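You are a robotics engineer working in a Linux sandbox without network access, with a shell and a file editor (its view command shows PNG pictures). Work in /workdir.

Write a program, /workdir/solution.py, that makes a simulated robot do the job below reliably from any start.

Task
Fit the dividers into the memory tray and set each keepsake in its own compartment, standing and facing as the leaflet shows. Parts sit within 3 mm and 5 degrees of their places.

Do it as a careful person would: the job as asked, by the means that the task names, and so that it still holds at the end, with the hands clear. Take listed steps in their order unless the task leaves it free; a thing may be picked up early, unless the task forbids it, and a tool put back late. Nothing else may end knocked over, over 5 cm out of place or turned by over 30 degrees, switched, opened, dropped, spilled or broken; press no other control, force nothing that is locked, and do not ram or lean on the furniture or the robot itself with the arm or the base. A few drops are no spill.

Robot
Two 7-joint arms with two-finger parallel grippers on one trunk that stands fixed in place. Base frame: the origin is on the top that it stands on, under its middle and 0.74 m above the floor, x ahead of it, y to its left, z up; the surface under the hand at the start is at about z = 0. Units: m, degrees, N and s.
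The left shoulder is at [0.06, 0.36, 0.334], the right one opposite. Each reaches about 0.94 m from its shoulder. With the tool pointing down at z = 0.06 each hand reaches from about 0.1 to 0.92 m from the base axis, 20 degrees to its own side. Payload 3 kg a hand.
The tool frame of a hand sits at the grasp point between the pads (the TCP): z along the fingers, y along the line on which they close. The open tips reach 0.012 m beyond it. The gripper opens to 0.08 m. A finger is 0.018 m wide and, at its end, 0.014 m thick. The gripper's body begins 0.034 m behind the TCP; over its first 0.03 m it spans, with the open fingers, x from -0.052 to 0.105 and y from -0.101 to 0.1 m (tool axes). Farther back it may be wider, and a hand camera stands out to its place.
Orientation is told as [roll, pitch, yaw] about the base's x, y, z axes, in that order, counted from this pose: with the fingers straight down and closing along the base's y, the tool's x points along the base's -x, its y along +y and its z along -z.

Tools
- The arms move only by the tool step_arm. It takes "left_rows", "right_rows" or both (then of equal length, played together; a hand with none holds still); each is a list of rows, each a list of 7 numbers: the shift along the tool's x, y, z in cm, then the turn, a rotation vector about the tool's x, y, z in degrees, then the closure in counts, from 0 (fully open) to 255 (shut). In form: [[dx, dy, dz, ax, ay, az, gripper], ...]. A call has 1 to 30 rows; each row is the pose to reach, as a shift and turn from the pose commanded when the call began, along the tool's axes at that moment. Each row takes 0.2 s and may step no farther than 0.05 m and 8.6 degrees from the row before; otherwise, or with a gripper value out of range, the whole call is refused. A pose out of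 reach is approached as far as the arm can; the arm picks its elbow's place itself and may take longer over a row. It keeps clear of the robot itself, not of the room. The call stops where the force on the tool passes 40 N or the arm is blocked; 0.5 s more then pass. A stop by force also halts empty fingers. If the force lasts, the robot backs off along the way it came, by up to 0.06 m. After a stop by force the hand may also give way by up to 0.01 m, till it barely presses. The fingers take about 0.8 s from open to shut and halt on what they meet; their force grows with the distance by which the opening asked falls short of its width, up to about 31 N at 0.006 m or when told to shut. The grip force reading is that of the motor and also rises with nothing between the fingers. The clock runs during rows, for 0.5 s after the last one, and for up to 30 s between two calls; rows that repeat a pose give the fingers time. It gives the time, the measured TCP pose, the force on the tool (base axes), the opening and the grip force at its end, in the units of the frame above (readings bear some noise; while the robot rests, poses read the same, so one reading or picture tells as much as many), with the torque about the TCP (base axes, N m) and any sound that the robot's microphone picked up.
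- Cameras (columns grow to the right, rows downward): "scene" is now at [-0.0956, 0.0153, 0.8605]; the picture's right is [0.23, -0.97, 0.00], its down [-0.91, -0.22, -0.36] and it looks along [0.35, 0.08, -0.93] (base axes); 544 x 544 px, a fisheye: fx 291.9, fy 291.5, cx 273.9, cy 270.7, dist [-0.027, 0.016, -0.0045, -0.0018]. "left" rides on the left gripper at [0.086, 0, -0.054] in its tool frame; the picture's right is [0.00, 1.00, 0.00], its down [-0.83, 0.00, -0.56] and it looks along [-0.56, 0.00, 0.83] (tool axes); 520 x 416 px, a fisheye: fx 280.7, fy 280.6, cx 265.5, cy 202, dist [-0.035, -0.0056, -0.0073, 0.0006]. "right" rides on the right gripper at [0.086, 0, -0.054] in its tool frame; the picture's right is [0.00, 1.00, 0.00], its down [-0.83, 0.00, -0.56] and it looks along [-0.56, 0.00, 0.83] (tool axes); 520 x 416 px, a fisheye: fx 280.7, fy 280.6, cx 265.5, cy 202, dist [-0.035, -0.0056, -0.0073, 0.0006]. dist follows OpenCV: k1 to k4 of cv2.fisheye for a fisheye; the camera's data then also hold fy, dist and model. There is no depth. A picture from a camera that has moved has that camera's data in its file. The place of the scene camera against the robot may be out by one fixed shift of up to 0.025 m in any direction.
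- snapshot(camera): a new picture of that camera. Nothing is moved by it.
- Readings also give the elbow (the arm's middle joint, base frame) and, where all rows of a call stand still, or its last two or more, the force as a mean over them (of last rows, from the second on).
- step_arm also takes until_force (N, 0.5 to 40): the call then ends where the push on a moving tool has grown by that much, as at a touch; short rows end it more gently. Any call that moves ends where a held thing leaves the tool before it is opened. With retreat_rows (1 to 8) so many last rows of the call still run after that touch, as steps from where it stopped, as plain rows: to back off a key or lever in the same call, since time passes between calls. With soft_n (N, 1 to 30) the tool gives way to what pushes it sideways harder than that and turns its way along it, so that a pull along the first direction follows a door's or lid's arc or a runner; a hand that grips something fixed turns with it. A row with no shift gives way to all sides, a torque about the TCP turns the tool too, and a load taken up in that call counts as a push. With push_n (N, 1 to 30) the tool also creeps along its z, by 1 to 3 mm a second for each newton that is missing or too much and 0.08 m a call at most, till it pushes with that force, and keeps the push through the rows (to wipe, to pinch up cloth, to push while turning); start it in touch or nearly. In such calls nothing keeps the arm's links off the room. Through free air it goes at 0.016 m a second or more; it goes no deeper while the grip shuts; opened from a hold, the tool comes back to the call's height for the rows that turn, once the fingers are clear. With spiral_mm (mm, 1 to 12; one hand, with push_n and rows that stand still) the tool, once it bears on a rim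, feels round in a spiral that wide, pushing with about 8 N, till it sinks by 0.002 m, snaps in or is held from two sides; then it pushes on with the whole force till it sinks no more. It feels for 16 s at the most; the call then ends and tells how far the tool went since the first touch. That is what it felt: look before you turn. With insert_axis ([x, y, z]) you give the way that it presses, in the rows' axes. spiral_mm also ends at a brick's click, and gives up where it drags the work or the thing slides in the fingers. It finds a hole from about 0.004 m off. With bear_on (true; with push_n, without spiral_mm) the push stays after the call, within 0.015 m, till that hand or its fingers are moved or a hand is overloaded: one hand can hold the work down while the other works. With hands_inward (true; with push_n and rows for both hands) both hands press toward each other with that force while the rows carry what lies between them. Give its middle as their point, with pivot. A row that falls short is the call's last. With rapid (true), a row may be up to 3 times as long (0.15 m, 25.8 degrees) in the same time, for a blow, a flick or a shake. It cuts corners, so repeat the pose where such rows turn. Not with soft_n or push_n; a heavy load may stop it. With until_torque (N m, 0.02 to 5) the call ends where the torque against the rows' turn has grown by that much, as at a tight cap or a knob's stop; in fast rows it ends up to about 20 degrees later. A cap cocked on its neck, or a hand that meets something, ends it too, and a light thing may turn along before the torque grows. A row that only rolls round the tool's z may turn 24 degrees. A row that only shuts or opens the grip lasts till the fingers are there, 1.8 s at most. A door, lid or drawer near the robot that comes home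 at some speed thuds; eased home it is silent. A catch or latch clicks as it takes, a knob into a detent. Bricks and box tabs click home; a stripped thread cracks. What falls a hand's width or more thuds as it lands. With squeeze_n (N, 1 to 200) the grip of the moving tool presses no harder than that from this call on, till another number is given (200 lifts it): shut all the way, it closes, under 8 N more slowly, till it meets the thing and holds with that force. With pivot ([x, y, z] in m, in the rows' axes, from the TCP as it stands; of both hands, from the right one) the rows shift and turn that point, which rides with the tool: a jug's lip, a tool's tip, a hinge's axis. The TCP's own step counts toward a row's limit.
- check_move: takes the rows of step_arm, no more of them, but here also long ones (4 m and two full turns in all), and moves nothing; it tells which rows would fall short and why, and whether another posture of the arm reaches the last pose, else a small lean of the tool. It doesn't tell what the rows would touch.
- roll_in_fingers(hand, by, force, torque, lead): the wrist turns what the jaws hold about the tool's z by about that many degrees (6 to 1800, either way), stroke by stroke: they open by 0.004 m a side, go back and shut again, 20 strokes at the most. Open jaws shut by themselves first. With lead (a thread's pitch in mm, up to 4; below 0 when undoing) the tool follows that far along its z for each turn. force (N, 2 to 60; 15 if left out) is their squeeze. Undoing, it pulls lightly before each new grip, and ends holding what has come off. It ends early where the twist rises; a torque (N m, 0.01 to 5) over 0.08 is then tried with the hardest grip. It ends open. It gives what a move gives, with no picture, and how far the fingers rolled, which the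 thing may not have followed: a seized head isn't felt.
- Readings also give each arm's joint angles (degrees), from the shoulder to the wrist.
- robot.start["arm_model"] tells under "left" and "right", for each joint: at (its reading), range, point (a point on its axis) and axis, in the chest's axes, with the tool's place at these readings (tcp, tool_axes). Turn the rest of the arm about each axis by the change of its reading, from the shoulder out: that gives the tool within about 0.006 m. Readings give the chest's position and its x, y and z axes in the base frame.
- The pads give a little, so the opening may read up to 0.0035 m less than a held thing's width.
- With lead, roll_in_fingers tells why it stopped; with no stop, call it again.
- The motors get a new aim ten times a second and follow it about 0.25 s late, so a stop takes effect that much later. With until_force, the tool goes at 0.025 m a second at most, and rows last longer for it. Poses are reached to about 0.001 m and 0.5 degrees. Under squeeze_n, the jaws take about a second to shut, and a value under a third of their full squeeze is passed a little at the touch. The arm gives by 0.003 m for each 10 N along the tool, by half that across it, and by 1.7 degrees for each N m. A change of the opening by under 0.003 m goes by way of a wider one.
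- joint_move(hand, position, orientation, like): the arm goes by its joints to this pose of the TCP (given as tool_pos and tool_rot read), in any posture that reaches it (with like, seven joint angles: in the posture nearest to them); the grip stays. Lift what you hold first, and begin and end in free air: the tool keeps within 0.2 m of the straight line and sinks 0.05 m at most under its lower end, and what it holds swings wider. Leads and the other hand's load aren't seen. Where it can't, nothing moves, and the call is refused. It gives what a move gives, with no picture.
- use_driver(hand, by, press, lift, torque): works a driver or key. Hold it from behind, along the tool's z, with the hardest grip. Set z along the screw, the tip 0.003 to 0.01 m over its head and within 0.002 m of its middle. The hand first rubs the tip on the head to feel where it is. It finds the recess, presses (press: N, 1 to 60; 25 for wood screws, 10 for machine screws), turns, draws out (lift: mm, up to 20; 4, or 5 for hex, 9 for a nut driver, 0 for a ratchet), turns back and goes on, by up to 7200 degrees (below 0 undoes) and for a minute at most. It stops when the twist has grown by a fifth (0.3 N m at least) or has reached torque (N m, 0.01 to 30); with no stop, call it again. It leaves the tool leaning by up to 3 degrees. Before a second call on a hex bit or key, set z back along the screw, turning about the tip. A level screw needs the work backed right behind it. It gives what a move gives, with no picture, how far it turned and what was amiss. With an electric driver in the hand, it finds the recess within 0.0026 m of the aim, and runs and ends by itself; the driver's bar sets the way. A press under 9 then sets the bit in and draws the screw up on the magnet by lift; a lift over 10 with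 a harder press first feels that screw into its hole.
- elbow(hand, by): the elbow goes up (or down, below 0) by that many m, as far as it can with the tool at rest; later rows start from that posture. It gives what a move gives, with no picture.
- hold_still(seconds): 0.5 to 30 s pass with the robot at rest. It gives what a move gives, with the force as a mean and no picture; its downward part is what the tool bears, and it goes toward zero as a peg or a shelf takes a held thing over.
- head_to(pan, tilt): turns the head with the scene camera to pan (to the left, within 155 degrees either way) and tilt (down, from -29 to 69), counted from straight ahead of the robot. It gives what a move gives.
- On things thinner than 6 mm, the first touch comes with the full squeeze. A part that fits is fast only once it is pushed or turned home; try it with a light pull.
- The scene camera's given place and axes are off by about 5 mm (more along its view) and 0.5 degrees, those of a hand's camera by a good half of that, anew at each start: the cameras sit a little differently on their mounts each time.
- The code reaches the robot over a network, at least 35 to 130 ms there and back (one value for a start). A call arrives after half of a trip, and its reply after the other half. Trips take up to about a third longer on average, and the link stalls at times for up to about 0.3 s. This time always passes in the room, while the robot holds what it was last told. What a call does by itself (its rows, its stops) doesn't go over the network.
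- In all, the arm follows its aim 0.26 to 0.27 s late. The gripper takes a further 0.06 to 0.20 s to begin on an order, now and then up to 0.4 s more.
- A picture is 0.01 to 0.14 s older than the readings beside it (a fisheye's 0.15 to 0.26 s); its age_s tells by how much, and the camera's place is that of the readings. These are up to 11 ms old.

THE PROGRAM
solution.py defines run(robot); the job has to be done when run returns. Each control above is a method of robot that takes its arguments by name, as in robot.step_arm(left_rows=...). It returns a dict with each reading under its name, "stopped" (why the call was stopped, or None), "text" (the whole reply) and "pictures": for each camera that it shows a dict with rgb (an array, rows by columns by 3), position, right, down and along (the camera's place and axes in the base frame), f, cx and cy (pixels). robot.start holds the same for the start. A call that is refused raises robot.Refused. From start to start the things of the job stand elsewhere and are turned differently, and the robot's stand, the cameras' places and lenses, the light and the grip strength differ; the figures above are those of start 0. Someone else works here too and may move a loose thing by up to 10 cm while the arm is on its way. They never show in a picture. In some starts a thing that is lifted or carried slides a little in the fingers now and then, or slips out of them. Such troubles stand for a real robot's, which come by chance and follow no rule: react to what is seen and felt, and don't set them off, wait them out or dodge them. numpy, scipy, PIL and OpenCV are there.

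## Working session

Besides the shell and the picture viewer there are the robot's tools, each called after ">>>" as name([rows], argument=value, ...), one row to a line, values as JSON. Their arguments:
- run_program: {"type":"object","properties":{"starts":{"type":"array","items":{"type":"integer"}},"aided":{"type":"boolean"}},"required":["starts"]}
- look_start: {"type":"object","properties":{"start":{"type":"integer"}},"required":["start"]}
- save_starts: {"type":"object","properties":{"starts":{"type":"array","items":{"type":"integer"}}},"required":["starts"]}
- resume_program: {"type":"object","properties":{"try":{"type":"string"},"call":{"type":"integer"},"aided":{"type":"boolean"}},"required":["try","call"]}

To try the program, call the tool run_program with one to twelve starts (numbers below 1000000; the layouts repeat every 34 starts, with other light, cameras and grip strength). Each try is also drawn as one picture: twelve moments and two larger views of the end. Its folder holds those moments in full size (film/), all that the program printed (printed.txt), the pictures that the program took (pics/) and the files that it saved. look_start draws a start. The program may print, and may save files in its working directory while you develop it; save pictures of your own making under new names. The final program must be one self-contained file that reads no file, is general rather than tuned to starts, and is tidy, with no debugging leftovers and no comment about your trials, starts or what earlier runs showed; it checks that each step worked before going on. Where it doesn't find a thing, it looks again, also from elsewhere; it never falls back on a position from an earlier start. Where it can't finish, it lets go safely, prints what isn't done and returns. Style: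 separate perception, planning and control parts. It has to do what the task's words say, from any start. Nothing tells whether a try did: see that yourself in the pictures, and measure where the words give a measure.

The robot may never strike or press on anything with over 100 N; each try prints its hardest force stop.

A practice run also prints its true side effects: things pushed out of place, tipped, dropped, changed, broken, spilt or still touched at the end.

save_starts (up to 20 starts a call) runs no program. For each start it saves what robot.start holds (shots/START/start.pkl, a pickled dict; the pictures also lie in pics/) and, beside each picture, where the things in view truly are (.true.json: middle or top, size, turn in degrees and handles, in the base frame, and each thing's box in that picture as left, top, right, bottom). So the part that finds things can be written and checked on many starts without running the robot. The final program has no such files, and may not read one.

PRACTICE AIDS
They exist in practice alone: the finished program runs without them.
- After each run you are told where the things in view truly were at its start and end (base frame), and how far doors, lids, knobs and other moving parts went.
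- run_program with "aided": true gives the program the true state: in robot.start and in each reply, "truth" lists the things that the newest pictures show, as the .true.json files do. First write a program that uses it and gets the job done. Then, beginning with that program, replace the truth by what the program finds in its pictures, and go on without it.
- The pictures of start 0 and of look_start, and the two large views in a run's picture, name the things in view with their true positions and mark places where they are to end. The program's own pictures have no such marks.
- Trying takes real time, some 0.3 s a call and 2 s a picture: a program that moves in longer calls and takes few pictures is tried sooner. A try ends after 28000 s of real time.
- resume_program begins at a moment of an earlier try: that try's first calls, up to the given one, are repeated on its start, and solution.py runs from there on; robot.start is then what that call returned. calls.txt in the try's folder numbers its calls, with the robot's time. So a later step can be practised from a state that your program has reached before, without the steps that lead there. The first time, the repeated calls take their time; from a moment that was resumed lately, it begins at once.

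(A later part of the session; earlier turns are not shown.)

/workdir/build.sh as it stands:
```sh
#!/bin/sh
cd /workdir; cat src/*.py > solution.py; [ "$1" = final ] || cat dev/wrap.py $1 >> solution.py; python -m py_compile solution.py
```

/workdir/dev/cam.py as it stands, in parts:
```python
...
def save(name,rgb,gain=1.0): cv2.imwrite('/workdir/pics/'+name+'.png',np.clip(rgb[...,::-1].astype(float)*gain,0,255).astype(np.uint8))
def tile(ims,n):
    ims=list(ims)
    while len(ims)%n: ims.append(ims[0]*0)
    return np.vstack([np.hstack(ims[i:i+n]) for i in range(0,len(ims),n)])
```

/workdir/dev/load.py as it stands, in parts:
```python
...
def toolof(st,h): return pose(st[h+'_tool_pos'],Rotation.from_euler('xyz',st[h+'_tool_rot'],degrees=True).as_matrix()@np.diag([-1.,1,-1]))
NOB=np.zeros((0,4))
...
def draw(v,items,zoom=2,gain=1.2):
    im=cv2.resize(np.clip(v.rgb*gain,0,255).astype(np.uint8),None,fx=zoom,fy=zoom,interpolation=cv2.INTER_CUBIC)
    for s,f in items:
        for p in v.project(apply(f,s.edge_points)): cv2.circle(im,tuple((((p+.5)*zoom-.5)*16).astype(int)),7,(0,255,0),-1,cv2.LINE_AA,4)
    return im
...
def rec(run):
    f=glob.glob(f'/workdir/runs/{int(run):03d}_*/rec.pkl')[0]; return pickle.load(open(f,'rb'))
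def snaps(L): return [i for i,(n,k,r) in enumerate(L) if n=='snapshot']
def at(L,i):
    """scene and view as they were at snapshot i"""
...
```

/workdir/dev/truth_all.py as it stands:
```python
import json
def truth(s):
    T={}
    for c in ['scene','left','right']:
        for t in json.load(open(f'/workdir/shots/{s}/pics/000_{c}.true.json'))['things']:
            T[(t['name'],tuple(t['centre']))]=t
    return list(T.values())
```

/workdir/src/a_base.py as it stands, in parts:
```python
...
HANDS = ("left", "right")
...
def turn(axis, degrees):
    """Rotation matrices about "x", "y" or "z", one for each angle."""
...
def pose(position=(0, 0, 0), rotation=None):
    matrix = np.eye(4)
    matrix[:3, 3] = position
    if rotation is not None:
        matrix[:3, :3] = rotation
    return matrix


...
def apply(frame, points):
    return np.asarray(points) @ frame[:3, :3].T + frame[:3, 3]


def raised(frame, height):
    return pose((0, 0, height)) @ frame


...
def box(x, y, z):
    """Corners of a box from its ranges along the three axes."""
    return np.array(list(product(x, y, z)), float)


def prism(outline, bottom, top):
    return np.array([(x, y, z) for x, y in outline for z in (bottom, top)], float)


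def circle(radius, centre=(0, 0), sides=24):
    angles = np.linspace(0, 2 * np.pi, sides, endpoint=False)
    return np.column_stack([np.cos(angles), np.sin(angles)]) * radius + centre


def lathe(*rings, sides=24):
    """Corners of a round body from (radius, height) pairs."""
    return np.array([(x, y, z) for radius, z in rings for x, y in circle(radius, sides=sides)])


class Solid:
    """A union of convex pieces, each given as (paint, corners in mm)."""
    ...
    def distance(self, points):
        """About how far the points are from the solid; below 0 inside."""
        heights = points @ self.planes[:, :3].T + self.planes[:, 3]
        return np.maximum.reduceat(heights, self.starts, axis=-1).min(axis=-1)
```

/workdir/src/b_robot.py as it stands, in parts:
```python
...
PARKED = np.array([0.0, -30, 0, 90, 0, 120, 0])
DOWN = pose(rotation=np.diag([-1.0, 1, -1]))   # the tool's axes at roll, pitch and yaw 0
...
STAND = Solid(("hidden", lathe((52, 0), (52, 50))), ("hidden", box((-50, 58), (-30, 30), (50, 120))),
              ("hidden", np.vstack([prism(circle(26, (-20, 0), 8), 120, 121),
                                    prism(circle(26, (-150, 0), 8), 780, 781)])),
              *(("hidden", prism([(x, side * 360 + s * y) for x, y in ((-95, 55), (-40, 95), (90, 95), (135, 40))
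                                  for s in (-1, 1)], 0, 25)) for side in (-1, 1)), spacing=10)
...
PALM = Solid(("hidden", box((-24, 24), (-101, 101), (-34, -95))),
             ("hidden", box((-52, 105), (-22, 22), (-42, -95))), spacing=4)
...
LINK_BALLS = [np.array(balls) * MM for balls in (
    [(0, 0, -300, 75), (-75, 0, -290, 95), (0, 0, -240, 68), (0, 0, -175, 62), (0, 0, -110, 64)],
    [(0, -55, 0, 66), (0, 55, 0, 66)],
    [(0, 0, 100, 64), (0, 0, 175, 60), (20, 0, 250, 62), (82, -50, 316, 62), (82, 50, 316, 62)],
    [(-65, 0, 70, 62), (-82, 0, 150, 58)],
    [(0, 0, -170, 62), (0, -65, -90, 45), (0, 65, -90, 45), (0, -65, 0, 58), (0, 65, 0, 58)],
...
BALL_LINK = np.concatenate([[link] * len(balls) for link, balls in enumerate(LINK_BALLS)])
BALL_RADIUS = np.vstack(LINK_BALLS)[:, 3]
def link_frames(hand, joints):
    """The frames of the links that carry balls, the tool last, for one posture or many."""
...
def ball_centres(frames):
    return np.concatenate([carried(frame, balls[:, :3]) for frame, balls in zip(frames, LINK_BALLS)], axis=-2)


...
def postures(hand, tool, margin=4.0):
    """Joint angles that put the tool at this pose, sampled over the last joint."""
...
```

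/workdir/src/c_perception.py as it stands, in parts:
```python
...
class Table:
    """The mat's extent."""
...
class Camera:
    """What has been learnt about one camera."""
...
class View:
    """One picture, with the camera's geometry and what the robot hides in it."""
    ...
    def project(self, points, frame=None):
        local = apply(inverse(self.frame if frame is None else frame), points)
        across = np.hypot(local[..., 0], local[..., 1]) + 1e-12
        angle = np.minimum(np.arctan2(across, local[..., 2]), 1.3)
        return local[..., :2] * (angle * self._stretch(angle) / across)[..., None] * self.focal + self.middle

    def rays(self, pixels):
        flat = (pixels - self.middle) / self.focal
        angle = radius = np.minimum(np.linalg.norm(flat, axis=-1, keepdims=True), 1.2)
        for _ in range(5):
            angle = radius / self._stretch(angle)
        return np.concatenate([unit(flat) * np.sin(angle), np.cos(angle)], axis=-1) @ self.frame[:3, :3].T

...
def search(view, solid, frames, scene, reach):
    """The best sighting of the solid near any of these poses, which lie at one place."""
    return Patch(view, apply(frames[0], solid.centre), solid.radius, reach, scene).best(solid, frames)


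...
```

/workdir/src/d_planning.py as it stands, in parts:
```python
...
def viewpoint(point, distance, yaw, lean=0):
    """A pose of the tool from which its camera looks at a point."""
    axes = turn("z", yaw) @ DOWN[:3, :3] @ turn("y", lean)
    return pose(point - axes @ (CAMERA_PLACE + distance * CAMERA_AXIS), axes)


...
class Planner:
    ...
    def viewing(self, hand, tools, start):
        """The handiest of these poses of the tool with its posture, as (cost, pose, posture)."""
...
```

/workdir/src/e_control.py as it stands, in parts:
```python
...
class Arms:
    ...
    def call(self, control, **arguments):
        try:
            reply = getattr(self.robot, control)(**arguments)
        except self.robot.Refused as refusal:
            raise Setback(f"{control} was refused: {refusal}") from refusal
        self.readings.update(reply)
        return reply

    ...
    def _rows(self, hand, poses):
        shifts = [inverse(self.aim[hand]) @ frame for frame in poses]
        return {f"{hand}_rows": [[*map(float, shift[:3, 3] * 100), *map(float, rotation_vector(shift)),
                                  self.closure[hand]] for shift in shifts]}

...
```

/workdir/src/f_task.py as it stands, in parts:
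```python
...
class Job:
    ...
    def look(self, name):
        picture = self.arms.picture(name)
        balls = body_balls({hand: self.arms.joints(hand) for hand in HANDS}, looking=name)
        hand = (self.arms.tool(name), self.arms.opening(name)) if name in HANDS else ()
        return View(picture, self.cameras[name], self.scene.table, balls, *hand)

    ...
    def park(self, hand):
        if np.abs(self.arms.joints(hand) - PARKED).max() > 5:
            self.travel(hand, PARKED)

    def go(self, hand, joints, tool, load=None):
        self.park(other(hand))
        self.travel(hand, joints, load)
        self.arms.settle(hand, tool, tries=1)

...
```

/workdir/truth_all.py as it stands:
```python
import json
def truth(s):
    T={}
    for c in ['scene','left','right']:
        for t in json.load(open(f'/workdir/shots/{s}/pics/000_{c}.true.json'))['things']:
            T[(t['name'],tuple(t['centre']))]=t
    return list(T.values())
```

View /workdir/pics/m.png

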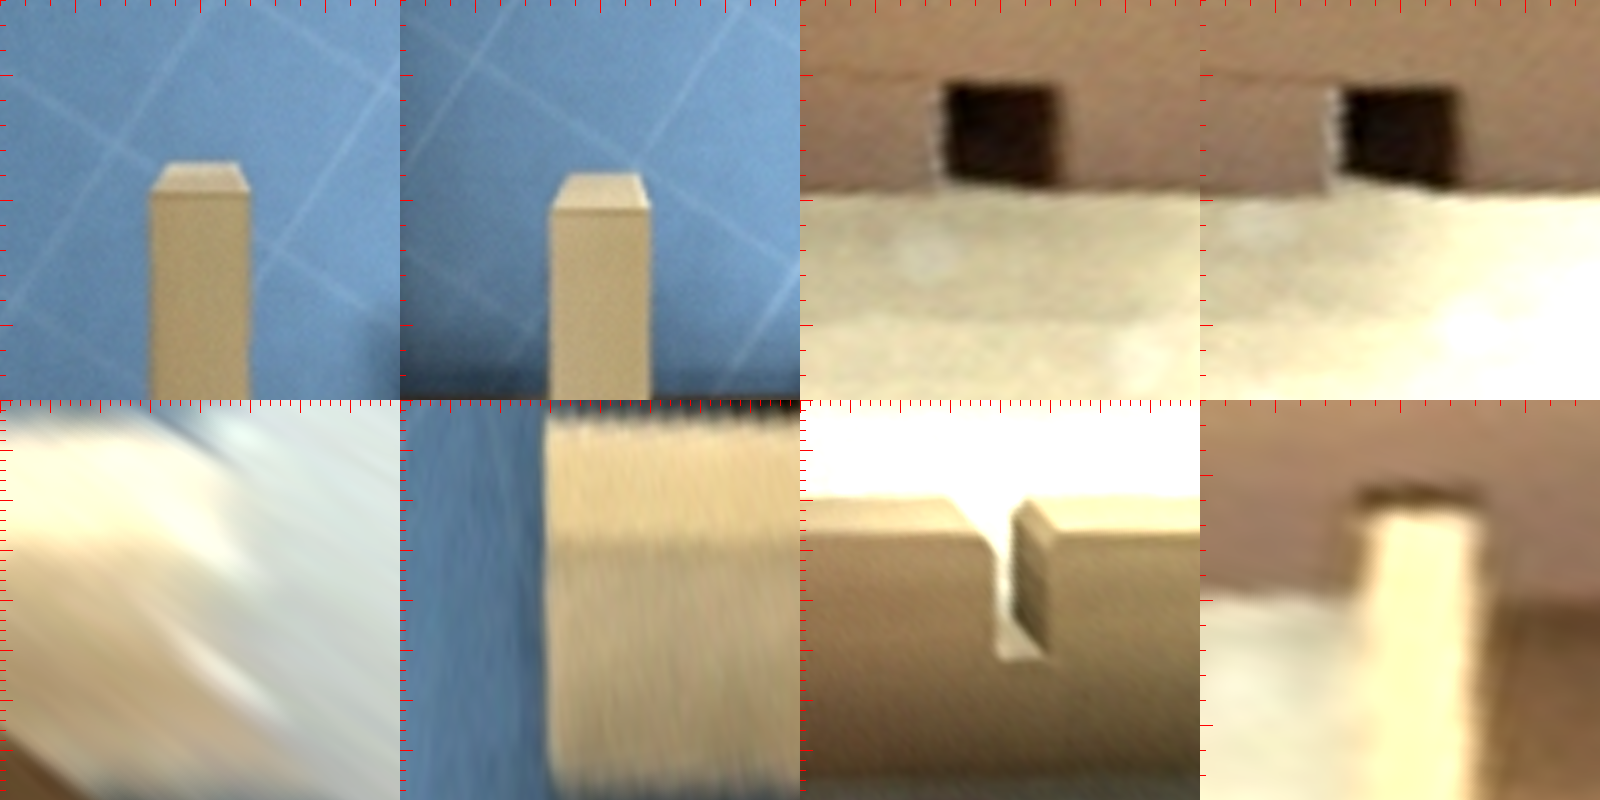

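```bash
cd /workdir; python - <<'E'
exec(open('/workdir/dev/load.py').read())
L=rec(9); st={}
for _,_,q in L: st.update(q)
print(st['left_joint angles'],st['left_tool_pos'],st['left_tool_rot'],st['right_joint angles'])
q=np.array(st['left_joint angles']); T=toolof(st,'left')
for dz in (0,-0.025,-0.056,-0.075):
    Q=postures('left',raised(T,dz)); qq=Q[abs(Q-q).max(1).argmin()]
    c=ball_centres(link_frames('left',qq)); o=ball_centres(link_frames('right',PARKED))
    D=np.linalg.norm(c[:,None]-o,axis=-1)-BALL_RADIUS[:,None]-BALL_RADIUS
    i,j=np.unravel_index(D.argmin(),D.shape); S=STAND.distance(c)-BALL_RADIUS; k=5+S[5:].argmin()
    print(dz,qq.round(),D.min().round(3),BALL_LINK[i],c[i].round(3),o[j].round(3),'stand',S[k].round(3),BALL_LINK[k],c[k].round(3))
# drift of postures between joint_move end and end of following step_arm calls
last=None
for i,(n,k,r) in enumerate(L[1:],1):
    if n=='joint_move': h=k['hand']; last=np.array(r[h+'_joint angles']); 
    if n=='joint_move' and L[i+1][0]!='joint_move' and L[i+1][0]=='step_arm': print(i,h,last.round(),(last-k['like']).round(),(np.array(L[i+1][2][h+'_joint angles'])-last).round())
E
```

```text
[41.4, 78.3, 68.1, 63.7, -69.0, 76.2, 52.4] [0.2375, -0.3804, 0.0976] [-0.2, 0.2, -47.9] [-0.1, -30.1, 0.0, 90.1, 0.0, 119.9, 0.0]
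0 [ 40.  81.  73.  63. -74.  79.  53.] 0.013 4 [ 0.191 -0.282  0.305] [ 0.06  -0.305  0.334] stand 0.071 6 [ 0.215 -0.401  0.116]
-0.025 [ 41.  84.  73.  63. -76.  78.  53.] 0.02 4 [ 0.191 -0.282  0.28 ] [ 0.06  -0.305  0.334] stand 0.06 6 [ 0.215 -0.401  0.091]
-0.056 [ 45.  80.  60.  62. -65.  70.  51.] 0.029 4 [ 0.188 -0.283  0.249] [ 0.06  -0.36   0.224] stand 0.049 6 [ 0.209 -0.407  0.104]
-0.075 [ 45.  82.  61.  60. -67.  69.  51.] 0.027 4 [ 0.188 -0.283  0.23 ] [ 0.06  -0.36   0.224] stand 0.03 6 [ 0.18  -0.433  0.085]
8 left [ 38.   7.   9. 135.  -2.  38. -81.] [ 1. -0. -1. -0. -0.  0.  0.] [ 0. -0.  0.  0.  0. -0.  0.]
12 left [-14. -26.  85. 160.   2.  23.  89.] [-0.  0.  0. -0.  0.  0. -0.] [ 0. -0.  0.  0.  0. -0.  0.]
16 left [  33.   -8.   20.  153.    5.   34. -181.] [-1. -0.  1.  0.  0. -0. -0.] [-0.  0.  0. -0. -0. -0.  0.]
20 left [ 40.  -7.  23. 152.   4.  34.  -1.] [-4. -0.  4.  0.  0.  0. -0.] [ 0.  0. -0. -0.  1. -0. -1.]
26 right [ 32.  -4.  20. 150.   2.  35.  79.] [-2.  0.  2. -0.  0. -0. -0.] [0. 0. 0. 0. 0. 0. 0.]
30 right [ 26.   4.  11. 158. -59. -10.  38.] [-11.  -0.  11.   1.   3.   1.  -3.] [ 0.  0.  0. -0.  0.  0.  0.]
33 right [ 32.   2.  25. 142.  -2.  36. -72.] [-17.   0.  17.  -0.  -1.   0.   1.] [-0. -0.  0.  0.  1. -0. -1.]
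36 right [ 42. -14.  20. 160.   9.  34.  75.] [-0. -0.  0.  0. -0. -0. -0.] [ 0.  0. -0. -0.  0.  0. -0.]
41 right [ 62.  63.   3.  53.  -3.  64. -59.] [-1.  0.  1. -0. -1.  0.  0.] [ 0. -0. -0.  0. -0. -0.  0.]
55 right [ 48.   8.  -1. 148.   0.  23. -42.] [-2.  0.  2. -0. -1. -0.  0.] [ 0. -0.  0.  0.  0.  0.  0.]
76 right [ 61.  53.   5.  72.  -5.  56. -56.] [-2.  0.  3. -0. -3. -0.  1.] [-0. -0.  0.  0.  0. -0. -0.]
89 right [ 49.   3.   4. 156.  -1.  21. -35.] [ 1. -0. -1. -0.  0.  0. -0.] [0. 0. 0. 0. 0. 0. 0.]
110 right [ 57.  39.  18.  99. -16.  44. -41.] [-1.  0.  1.  0. -1. -0.  0.] [ 0.  0. -0. -0.  0.  1.  0.]
122 right [  54.   17.    3.  133.   -2.   29. -121.] [-3. -0.  3. -0. -2.  0.  2.] [-0.  0.  0.  0.  0. -0. -0.]
142 right [ 59.  44.  15.  90. -14.  48. -45.] [-1.  0.  1. -0. -1.  0.  0.] [ 0. -0.  0.  0.  0. -0. -0.]
155 right [  49.   11.    3.  144.   -1.   26. -126.] [-3. -0.  3. -0. -1.  0.  1.] [ 0.  0. -0.  0. -1. -0.  1.]
176 right [ 64.  49.   6.  79.  -6.  52. -51.] [ 0. -0. -0.  0.  0. -0. -0.] [ 0.  0.  0. -0.  0.  0.  0.]
189 right [  40.    6.    7.  152.   -1.   22. -131.] [-1.  0.  1. -0.  0.  0. -0.] [ 0. -0. -0.  0. -1. -0.  1.]
214 left [ 42.  78.  68.  64. -69.  76.  52.] [ 1. -3. -4.  0.  5. -2. -0.] [-0. -0.  0.  0.  0.  0. -0.]
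```

```bash
cd /workdir; cat > dev/x7.py <<'E'
def _run(robot):
    import re
    job = Job(robot); arms = job.arms
    for h in HANDS: job.park(h)
    other_b = ball_centres(link_frames("right", PARKED))
    def probe(hand, start, end, yaw, lean):
        R = turn("z", yaw) @ DOWN[:3, :3] @ turn("y", lean)
        _, tool, joints = job.planner.viewing(hand, [pose((start[0], start[1], 0.16), R)], arms.joints(hand))
        if tool is None: print("no posture", yaw, lean); return
        job.go(hand, joints, tool)
        poses = [pose(p, R) for p in np.linspace(start, end, 30)]
        r = arms.call("check_move", **arms._rows(hand, poses))
        m = re.search(r"row (\d+): ([^;]*); short by ([\d.]+)", r["text"])
        if not m: print(start, yaw, lean, r["text"][:80]); return
        f = poses[int(m.group(1)) - 1]
        c = apply(f, LINK_BALLS[6][:, :3]); rad = LINK_BALLS[6][:, 3]
        S = STAND.distance(c) - rad; D = (np.linalg.norm(c[:, None] - other_b, axis=-1) - BALL_RADIUS).min(1) - rad
        print(yaw, lean, f[:3, 3].round(3), m.group(2), m.group(3), "stand", S.min().round(3), S.argmin(), "solid", STAND.distance(apply(f, PALM.edge_points)).min().round(3), "arm", D.min().round(3), D.argmin())
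    for yaw, lean in ((180, 0), (90, 0), (0, 0), (135, 0), (180, 25), (0, -30), (-45, -40), (-90, 0)):
        probe("left", (0.21, 0.0, 0.022), (0.065, 0.0, 0.022), yaw, lean)
    for yaw, lean in ((90, 0), (0, 0)):
        probe("right", (0.0, -0.19, 0.022), (0.0, -0.06, 0.022), yaw, lean + (25 if yaw else 0))
    for yaw, lean in ((-90, 0), (90, 0), (0, 0), (-45, 0), (90, -25)):
        probe("left", (0.14, -0.12, 0.022), (0.08, -0.28, 0.022), yaw, lean)
E
./build.sh dev/x7.py
```

```text
(no output)
```

>>> run_program(starts=[8])

```text
start 8: the program ran to its end; ended at 88 s after 50 calls; force stops 0; side effects: none; picture: runs/010_start8/film.png
truly, at the start (base frame, m): memory tray middle [0.41, 0.034, 0.017], turned 177.0 degrees; long divider middle [0.485, 0.318, 0.018], turned -102.0 degrees; long divider middle [0.526, 0.309, 0.018], turned -102.0 degrees; short divider middle [0.362, 0.344, 0.018], turned -102.0 degrees; short divider middle [0.403, 0.335, 0.018], turned -102.0 degrees; short divider middle [0.444, 0.327, 0.018], turned -102.0 degrees; beach photo block middle [0.356, -0.14, 0.009], turned 94.0 degrees; yellow star middle [0.269, 0.204, 0.008], turned 76.0 degrees; toy lighthouse middle [0.278, -0.144, 0.023], turned -144.0 degrees; toy boat middle [0.509, -0.278, 0.015], turned -89.0 degrees; brass compass middle [0.411, -0.259, 0.008], turned -24.0 degrees; heart keepsake middle [0.093, -0.094, 0.008], turned -133.0 degrees; toy beach hut middle [0.47, -0.397, 0.017], turned -50.0 degrees; sand bottle middle [0.216, -0.232, 0.021], turned 3.0 degrees; sunset photo block middle [0.006, -0.136, 0.009], turned 113.0 degrees; toy pail middle [0.423, -0.191, 0.014], turned -127.0 degrees
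truly, at the end (base frame, m): memory tray middle [0.41, 0.034, 0.017], turned 177.0 degrees; long divider middle [0.485, 0.318, 0.018], turned -102.0 degrees; long divider middle [0.526, 0.309, 0.018], turned -102.0 degrees; short divider middle [0.362, 0.344, 0.018], turned -102.0 degrees; short divider middle [0.403, 0.335, 0.018], turned -102.0 degrees; short divider middle [0.444, 0.327, 0.018], turned -102.0 degrees; beach photo block middle [0.356, -0.14, 0.009], turned 94.0 degrees; yellow star middle [0.269, 0.204, 0.008], turned 76.0 degrees; toy lighthouse middle [0.278, -0.144, 0.023], turned -144.0 degrees; toy boat middle [0.509, -0.278, 0.015], turned -89.0 degrees; brass compass middle [0.411, -0.259, 0.008], turned -24.0 degrees; heart keepsake middle [0.093, -0.094, 0.008], turned -133.0 degrees; toy beach hut middle [0.47, -0.397, 0.017], turned -50.0 degrees; sand bottle middle [0.216, -0.232, 0.021], turned 3.0 degrees; sunset photo block middle [0.006, -0.136, 0.009], turned 113.0 degrees; toy pail middle [0.423, -0.191, 0.014], turned -127.0 degrees
[50] no posture 90 -25 | real 47 {'joint_move': 31, 'step_arm': 8, 'check_move': 8}
```

```bash
cd /workdir; cat runs/010*/notes.txt | cut -c1-200
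```

```text
[8] 180 0 [0.08  0.    0.022] the arm would meet the robot's body 0.006 stand -0.038 5 solid -0.014 arm 0.175 10
[11] 90 0 [0.13  0.    0.022] the arm would meet the robot's body 0.004 stand -0.036 10 solid -0.006 arm 0.183 4
[15] 0 0 [0.135 0.    0.022] the arm would meet the robot's body 0.008 stand -0.038 4 solid -0.014 arm 0.191 6
[19] 135 0 [0.085 0.    0.022] the arm would meet the robot's body 0.006 stand -0.031 9 solid -0.014 arm 0.186 10
[22] 180 25 [0.125 0.    0.022] the arm would meet the robot's body 0.008 stand -0.028 0 solid -0.02 arm 0.181 10
[26] 0 -30 [0.18  0.    0.022] the arm would meet the robot's body 0.003 stand -0.013 4 solid -0.007 arm 0.194 6
[31] -45 -40 [0.145 0.    0.022] the arm would meet the robot's body 0.005 stand -0.028 1 solid -0.028 arm 0.218 6
[36] -90 0 [0.13  0.    0.022] the arm would meet the robot's body 0.005 stand -0.036 6 solid -0.006 arm 0.237 5
[36] no posture 90 25
[36] no posture 0 0
[39] -90 0 [ 0.105 -0.214  0.022] the arm would meet the robot's body 0.006 stand 0.029 6 solid 0.031 arm 0.027 5
[43] 90 0 [ 0.123 -0.164  0.022] the arm would meet the robot's body 0.004 stand 0.029 4 solid 0.039 arm 0.03 4
[47] 0 0 [ 0.121 -0.17   0.022] the arm would meet the robot's body 0.004 stand 0.029 6 solid 0.031 arm 0.03 6
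[50] -45 0 [ 0.117 -0.181  0.022] the arm would meet the robot's body 0.006 stand 0.029 6 solid 0.031 arm 0.027 6
[50] no posture 90 -25
```

```bash
cd /workdir; python - <<'E'
exec(open('/workdir/dev/load.py').read())
L=pickle.load(open('runs/005_start0/log.pkl','rb')); ims=[]
for l in L:
    h=l['cam']
    if h=='scene': continue
    v=View(l['pic'],Camera(),Table(),NOB,toolof(l['state'],h),0.08)
    p=v.project(np.array([0,0,0.1]))
    if 40<p[0]<480 and 40<p[1]<380: ims.append(draw(v,[(STAND,np.eye(4))],1.5)); print(h,v.origin)
save('m',tile(ims[:4],2))
E
```

```text
right [ 0.5351 -0.115   0.3037]
right [0.4507 0.0005 0.1938]
```

View /workdir/pics/m.png

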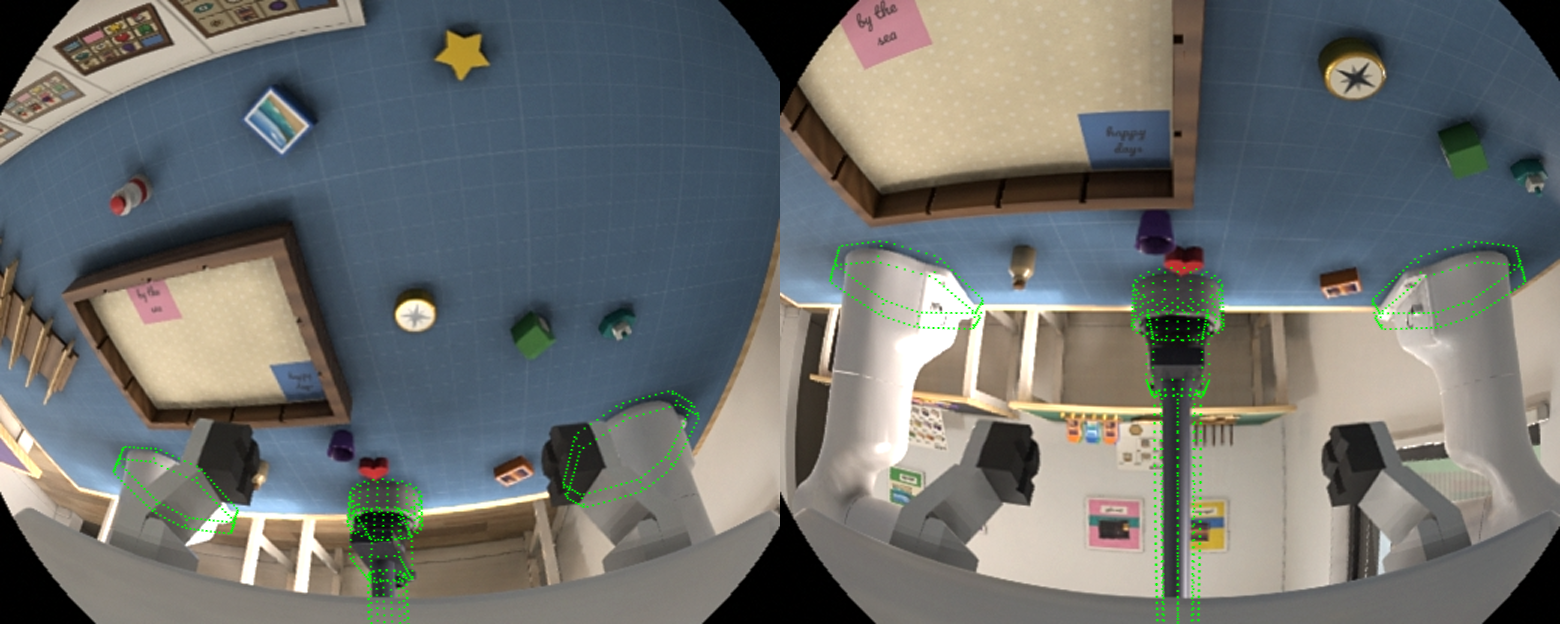

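```bash
cd /workdir; cat > dev/x8.py <<'E'
def _run(robot):
    job = Job(robot); arms = job.arms
    for h in HANDS: job.park(h)
    for hand, yaws, lean in (("left", (-95, -110, -120), -15), ("right", (95, 110, 120), -15), ("left", (170, 180, 190), -10)):
        _, tool, joints = job.planner.viewing(hand, [viewpoint(np.array([0.02, 0, 0.08]), d, y, l) for y in yaws for d in (0.17, 0.2) for l in (lean, 0, 10)], arms.joints(hand))
        if tool is None: print("none"); continue
        job.go(hand, joints, tool); job.look(hand)
    print("done")
E
./build.sh dev/x8.py
```

```text
(no output)
```

>>> run_program(starts=[8])

```text
start 8: the program ran to its end; ended at 40 s after 24 calls; force stops 0; side effects: none; picture: runs/011_start8/film.png
truly, at the start (base frame, m): memory tray middle [0.41, 0.034, 0.017], turned 177.0 degrees; long divider middle [0.485, 0.318, 0.018], turned -102.0 degrees; long divider middle [0.526, 0.309, 0.018], turned -102.0 degrees; short divider middle [0.362, 0.344, 0.018], turned -102.0 degrees; short divider middle [0.403, 0.335, 0.018], turned -102.0 degrees; short divider middle [0.444, 0.327, 0.018], turned -102.0 degrees; beach photo block middle [0.356, -0.14, 0.009], turned 94.0 degrees; yellow star middle [0.269, 0.204, 0.008], turned 76.0 degrees; toy lighthouse middle [0.278, -0.144, 0.023], turned -144.0 degrees; toy boat middle [0.509, -0.278, 0.015], turned -89.0 degrees; brass compass middle [0.411, -0.259, 0.008], turned -24.0 degrees; heart keepsake middle [0.093, -0.094, 0.008], turned -133.0 degrees; toy beach hut middle [0.47, -0.397, 0.017], turned -50.0 degrees; sand bottle middle [0.216, -0.232, 0.021], turned 3.0 degrees; sunset photo block middle [0.006, -0.136, 0.009], turned 113.0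 degrees; toy pail middle [0.423, -0.191, 0.014], turned -127.0 degrees
truly, at the end (base frame, m): memory tray middle [0.41, 0.034, 0.017], turned 177.0 degrees; long divider middle [0.485, 0.318, 0.018], turned -102.0 degrees; long divider middle [0.526, 0.309, 0.018], turned -102.0 degrees; short divider middle [0.362, 0.344, 0.018], turned -102.0 degrees; short divider middle [0.403, 0.335, 0.018], turned -102.0 degrees; short divider middle [0.444, 0.327, 0.018], turned -102.0 degrees; beach photo block middle [0.356, -0.14, 0.009], turned 94.0 degrees; yellow star middle [0.269, 0.204, 0.008], turned 76.0 degrees; toy lighthouse middle [0.278, -0.144, 0.023], turned -144.0 degrees; toy boat middle [0.509, -0.278, 0.015], turned -89.0 degrees; brass compass middle [0.411, -0.259, 0.008], turned -24.0 degrees; heart keepsake middle [0.093, -0.094, 0.008], turned -133.0 degrees; toy beach hut middle [0.47, -0.397, 0.017], turned -50.0 degrees; sand bottle middle [0.216, -0.232, 0.021], turned 3.0 degrees; sunset photo block middle [0.006, -0.136, 0.009], turned 113.0 degrees; toy pail middle [0.423, -0.191, 0.014], turned -127.0 degrees
[24] done | real 23 {'joint_move': 15, 'step_arm': 2, 'snapshot': 4}
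```

```bash
cd /workdir; python - <<'E'
exec(open('/workdir/dev/load.py').read())
L=rec(11); ims=[]
for i in snaps(L):
    sc,v=at(L,i); print(v.origin); ims.append(draw(v,[(STAND,np.eye(4))],1.5,1.8))
save('m',tile(ims,2))
E
```

```text
[0.0842 0.1113 0.1921]
[ 0.084  -0.1114  0.1915]
[ 0.1572 -0.0249  0.2239]
```

View /workdir/pics/m.png

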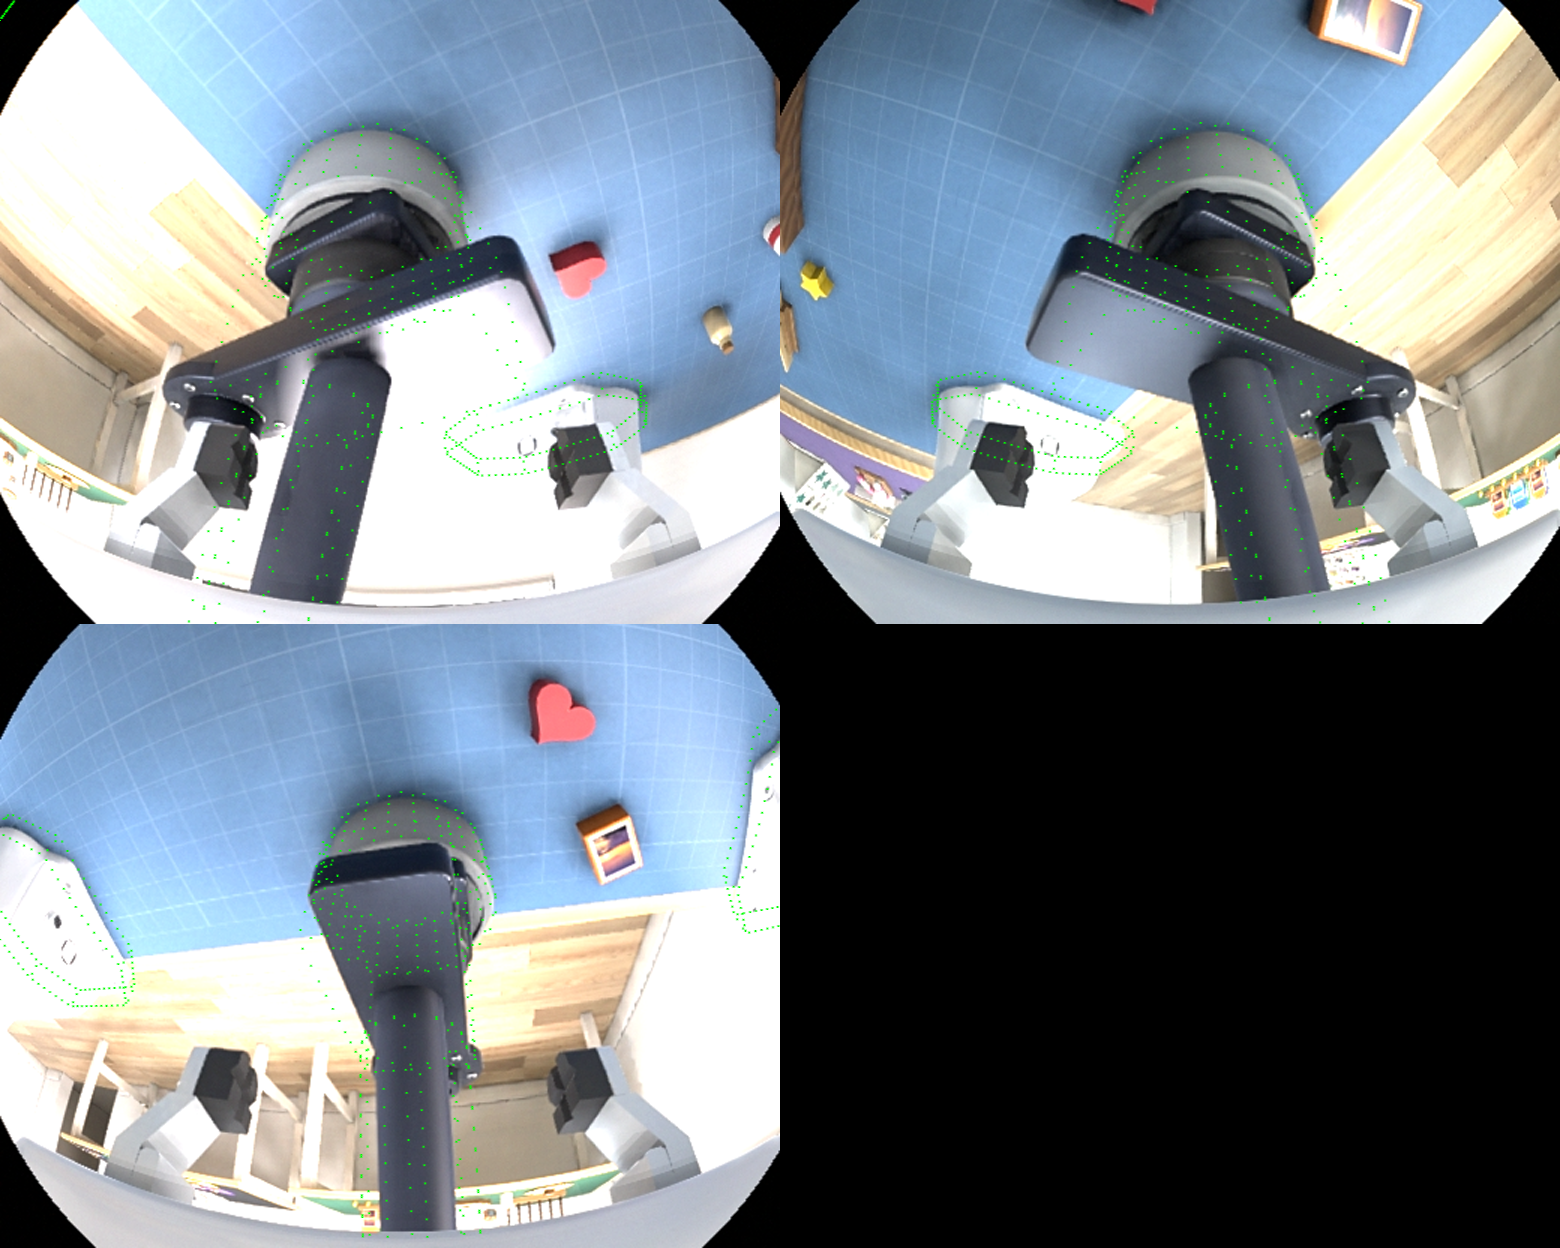

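```bash
cd /workdir; python - <<'E'
exec(open('/workdir/dev/load.py').read())
L=rec(11); V=[at(L,i)[1] for i in snaps(L)]
def tri(obs):
    A=np.zeros((3,3)); b=np.zeros(3)
    for k,(u,v) in obs:
        u-=780*(k==1); v-=624*(k==2)
        d=V[k].rays(np.array([[u,v]])/1.5)[0]; M=np.eye(3)-np.outer(d,d); A+=M; b+=M@V[k].origin
    return (np.linalg.solve(A,b)*1000).round()
print('top front +y',tri([(0,(522,275)),(1,(1028,347)),(2,(312,893))]))
print('top front -y',tri([(0,(554,347)),(1,(1062,272)),(2,(452,872))]))
print('bottom front +y',tri([(0,(510,237)),(2,(318,858))]))
print('pole foot',tri([(0,(350,385)),(1,(1230,385)),(2,(408,1000))]))
print('pole up',tri([(0,(295,590)),(1,(1285,590))]))
STAND=Solid(("hidden", lathe((50, 0), (50, 42))), ("hidden", box((-45, 32), (-30, 30), (42, 100))),("hidden", box((-105, 64), (-26, 26), (100, 117))),
 ("hidden", np.vstack([prism(circle(16, (0, 0), 8), 117, 118), prism(circle(16, (-140, 0), 8), 780, 781)])),spacing=2)
st=pickle.load(open('shots/8/start.pkl','rb')); vs=View(st['pictures']['scene'],Camera(),Table(),NOB)
save('m',tile([draw(v,[(STAND,np.eye(4))],1.2,1.8) for v in V]+[cv2.resize(draw(vs,[(STAND,np.eye(4))],2,1.2)[500:,200:935],(624,499))],2))
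E
```

```text
top front +y [ 72.  21. 110.]
top front -y [ 72. -26. 109.]
bottom front +y [73. 22. 93.]
pole foot [ -1.  -1. 112.]
pole up [-21.  -1. 192.]
```

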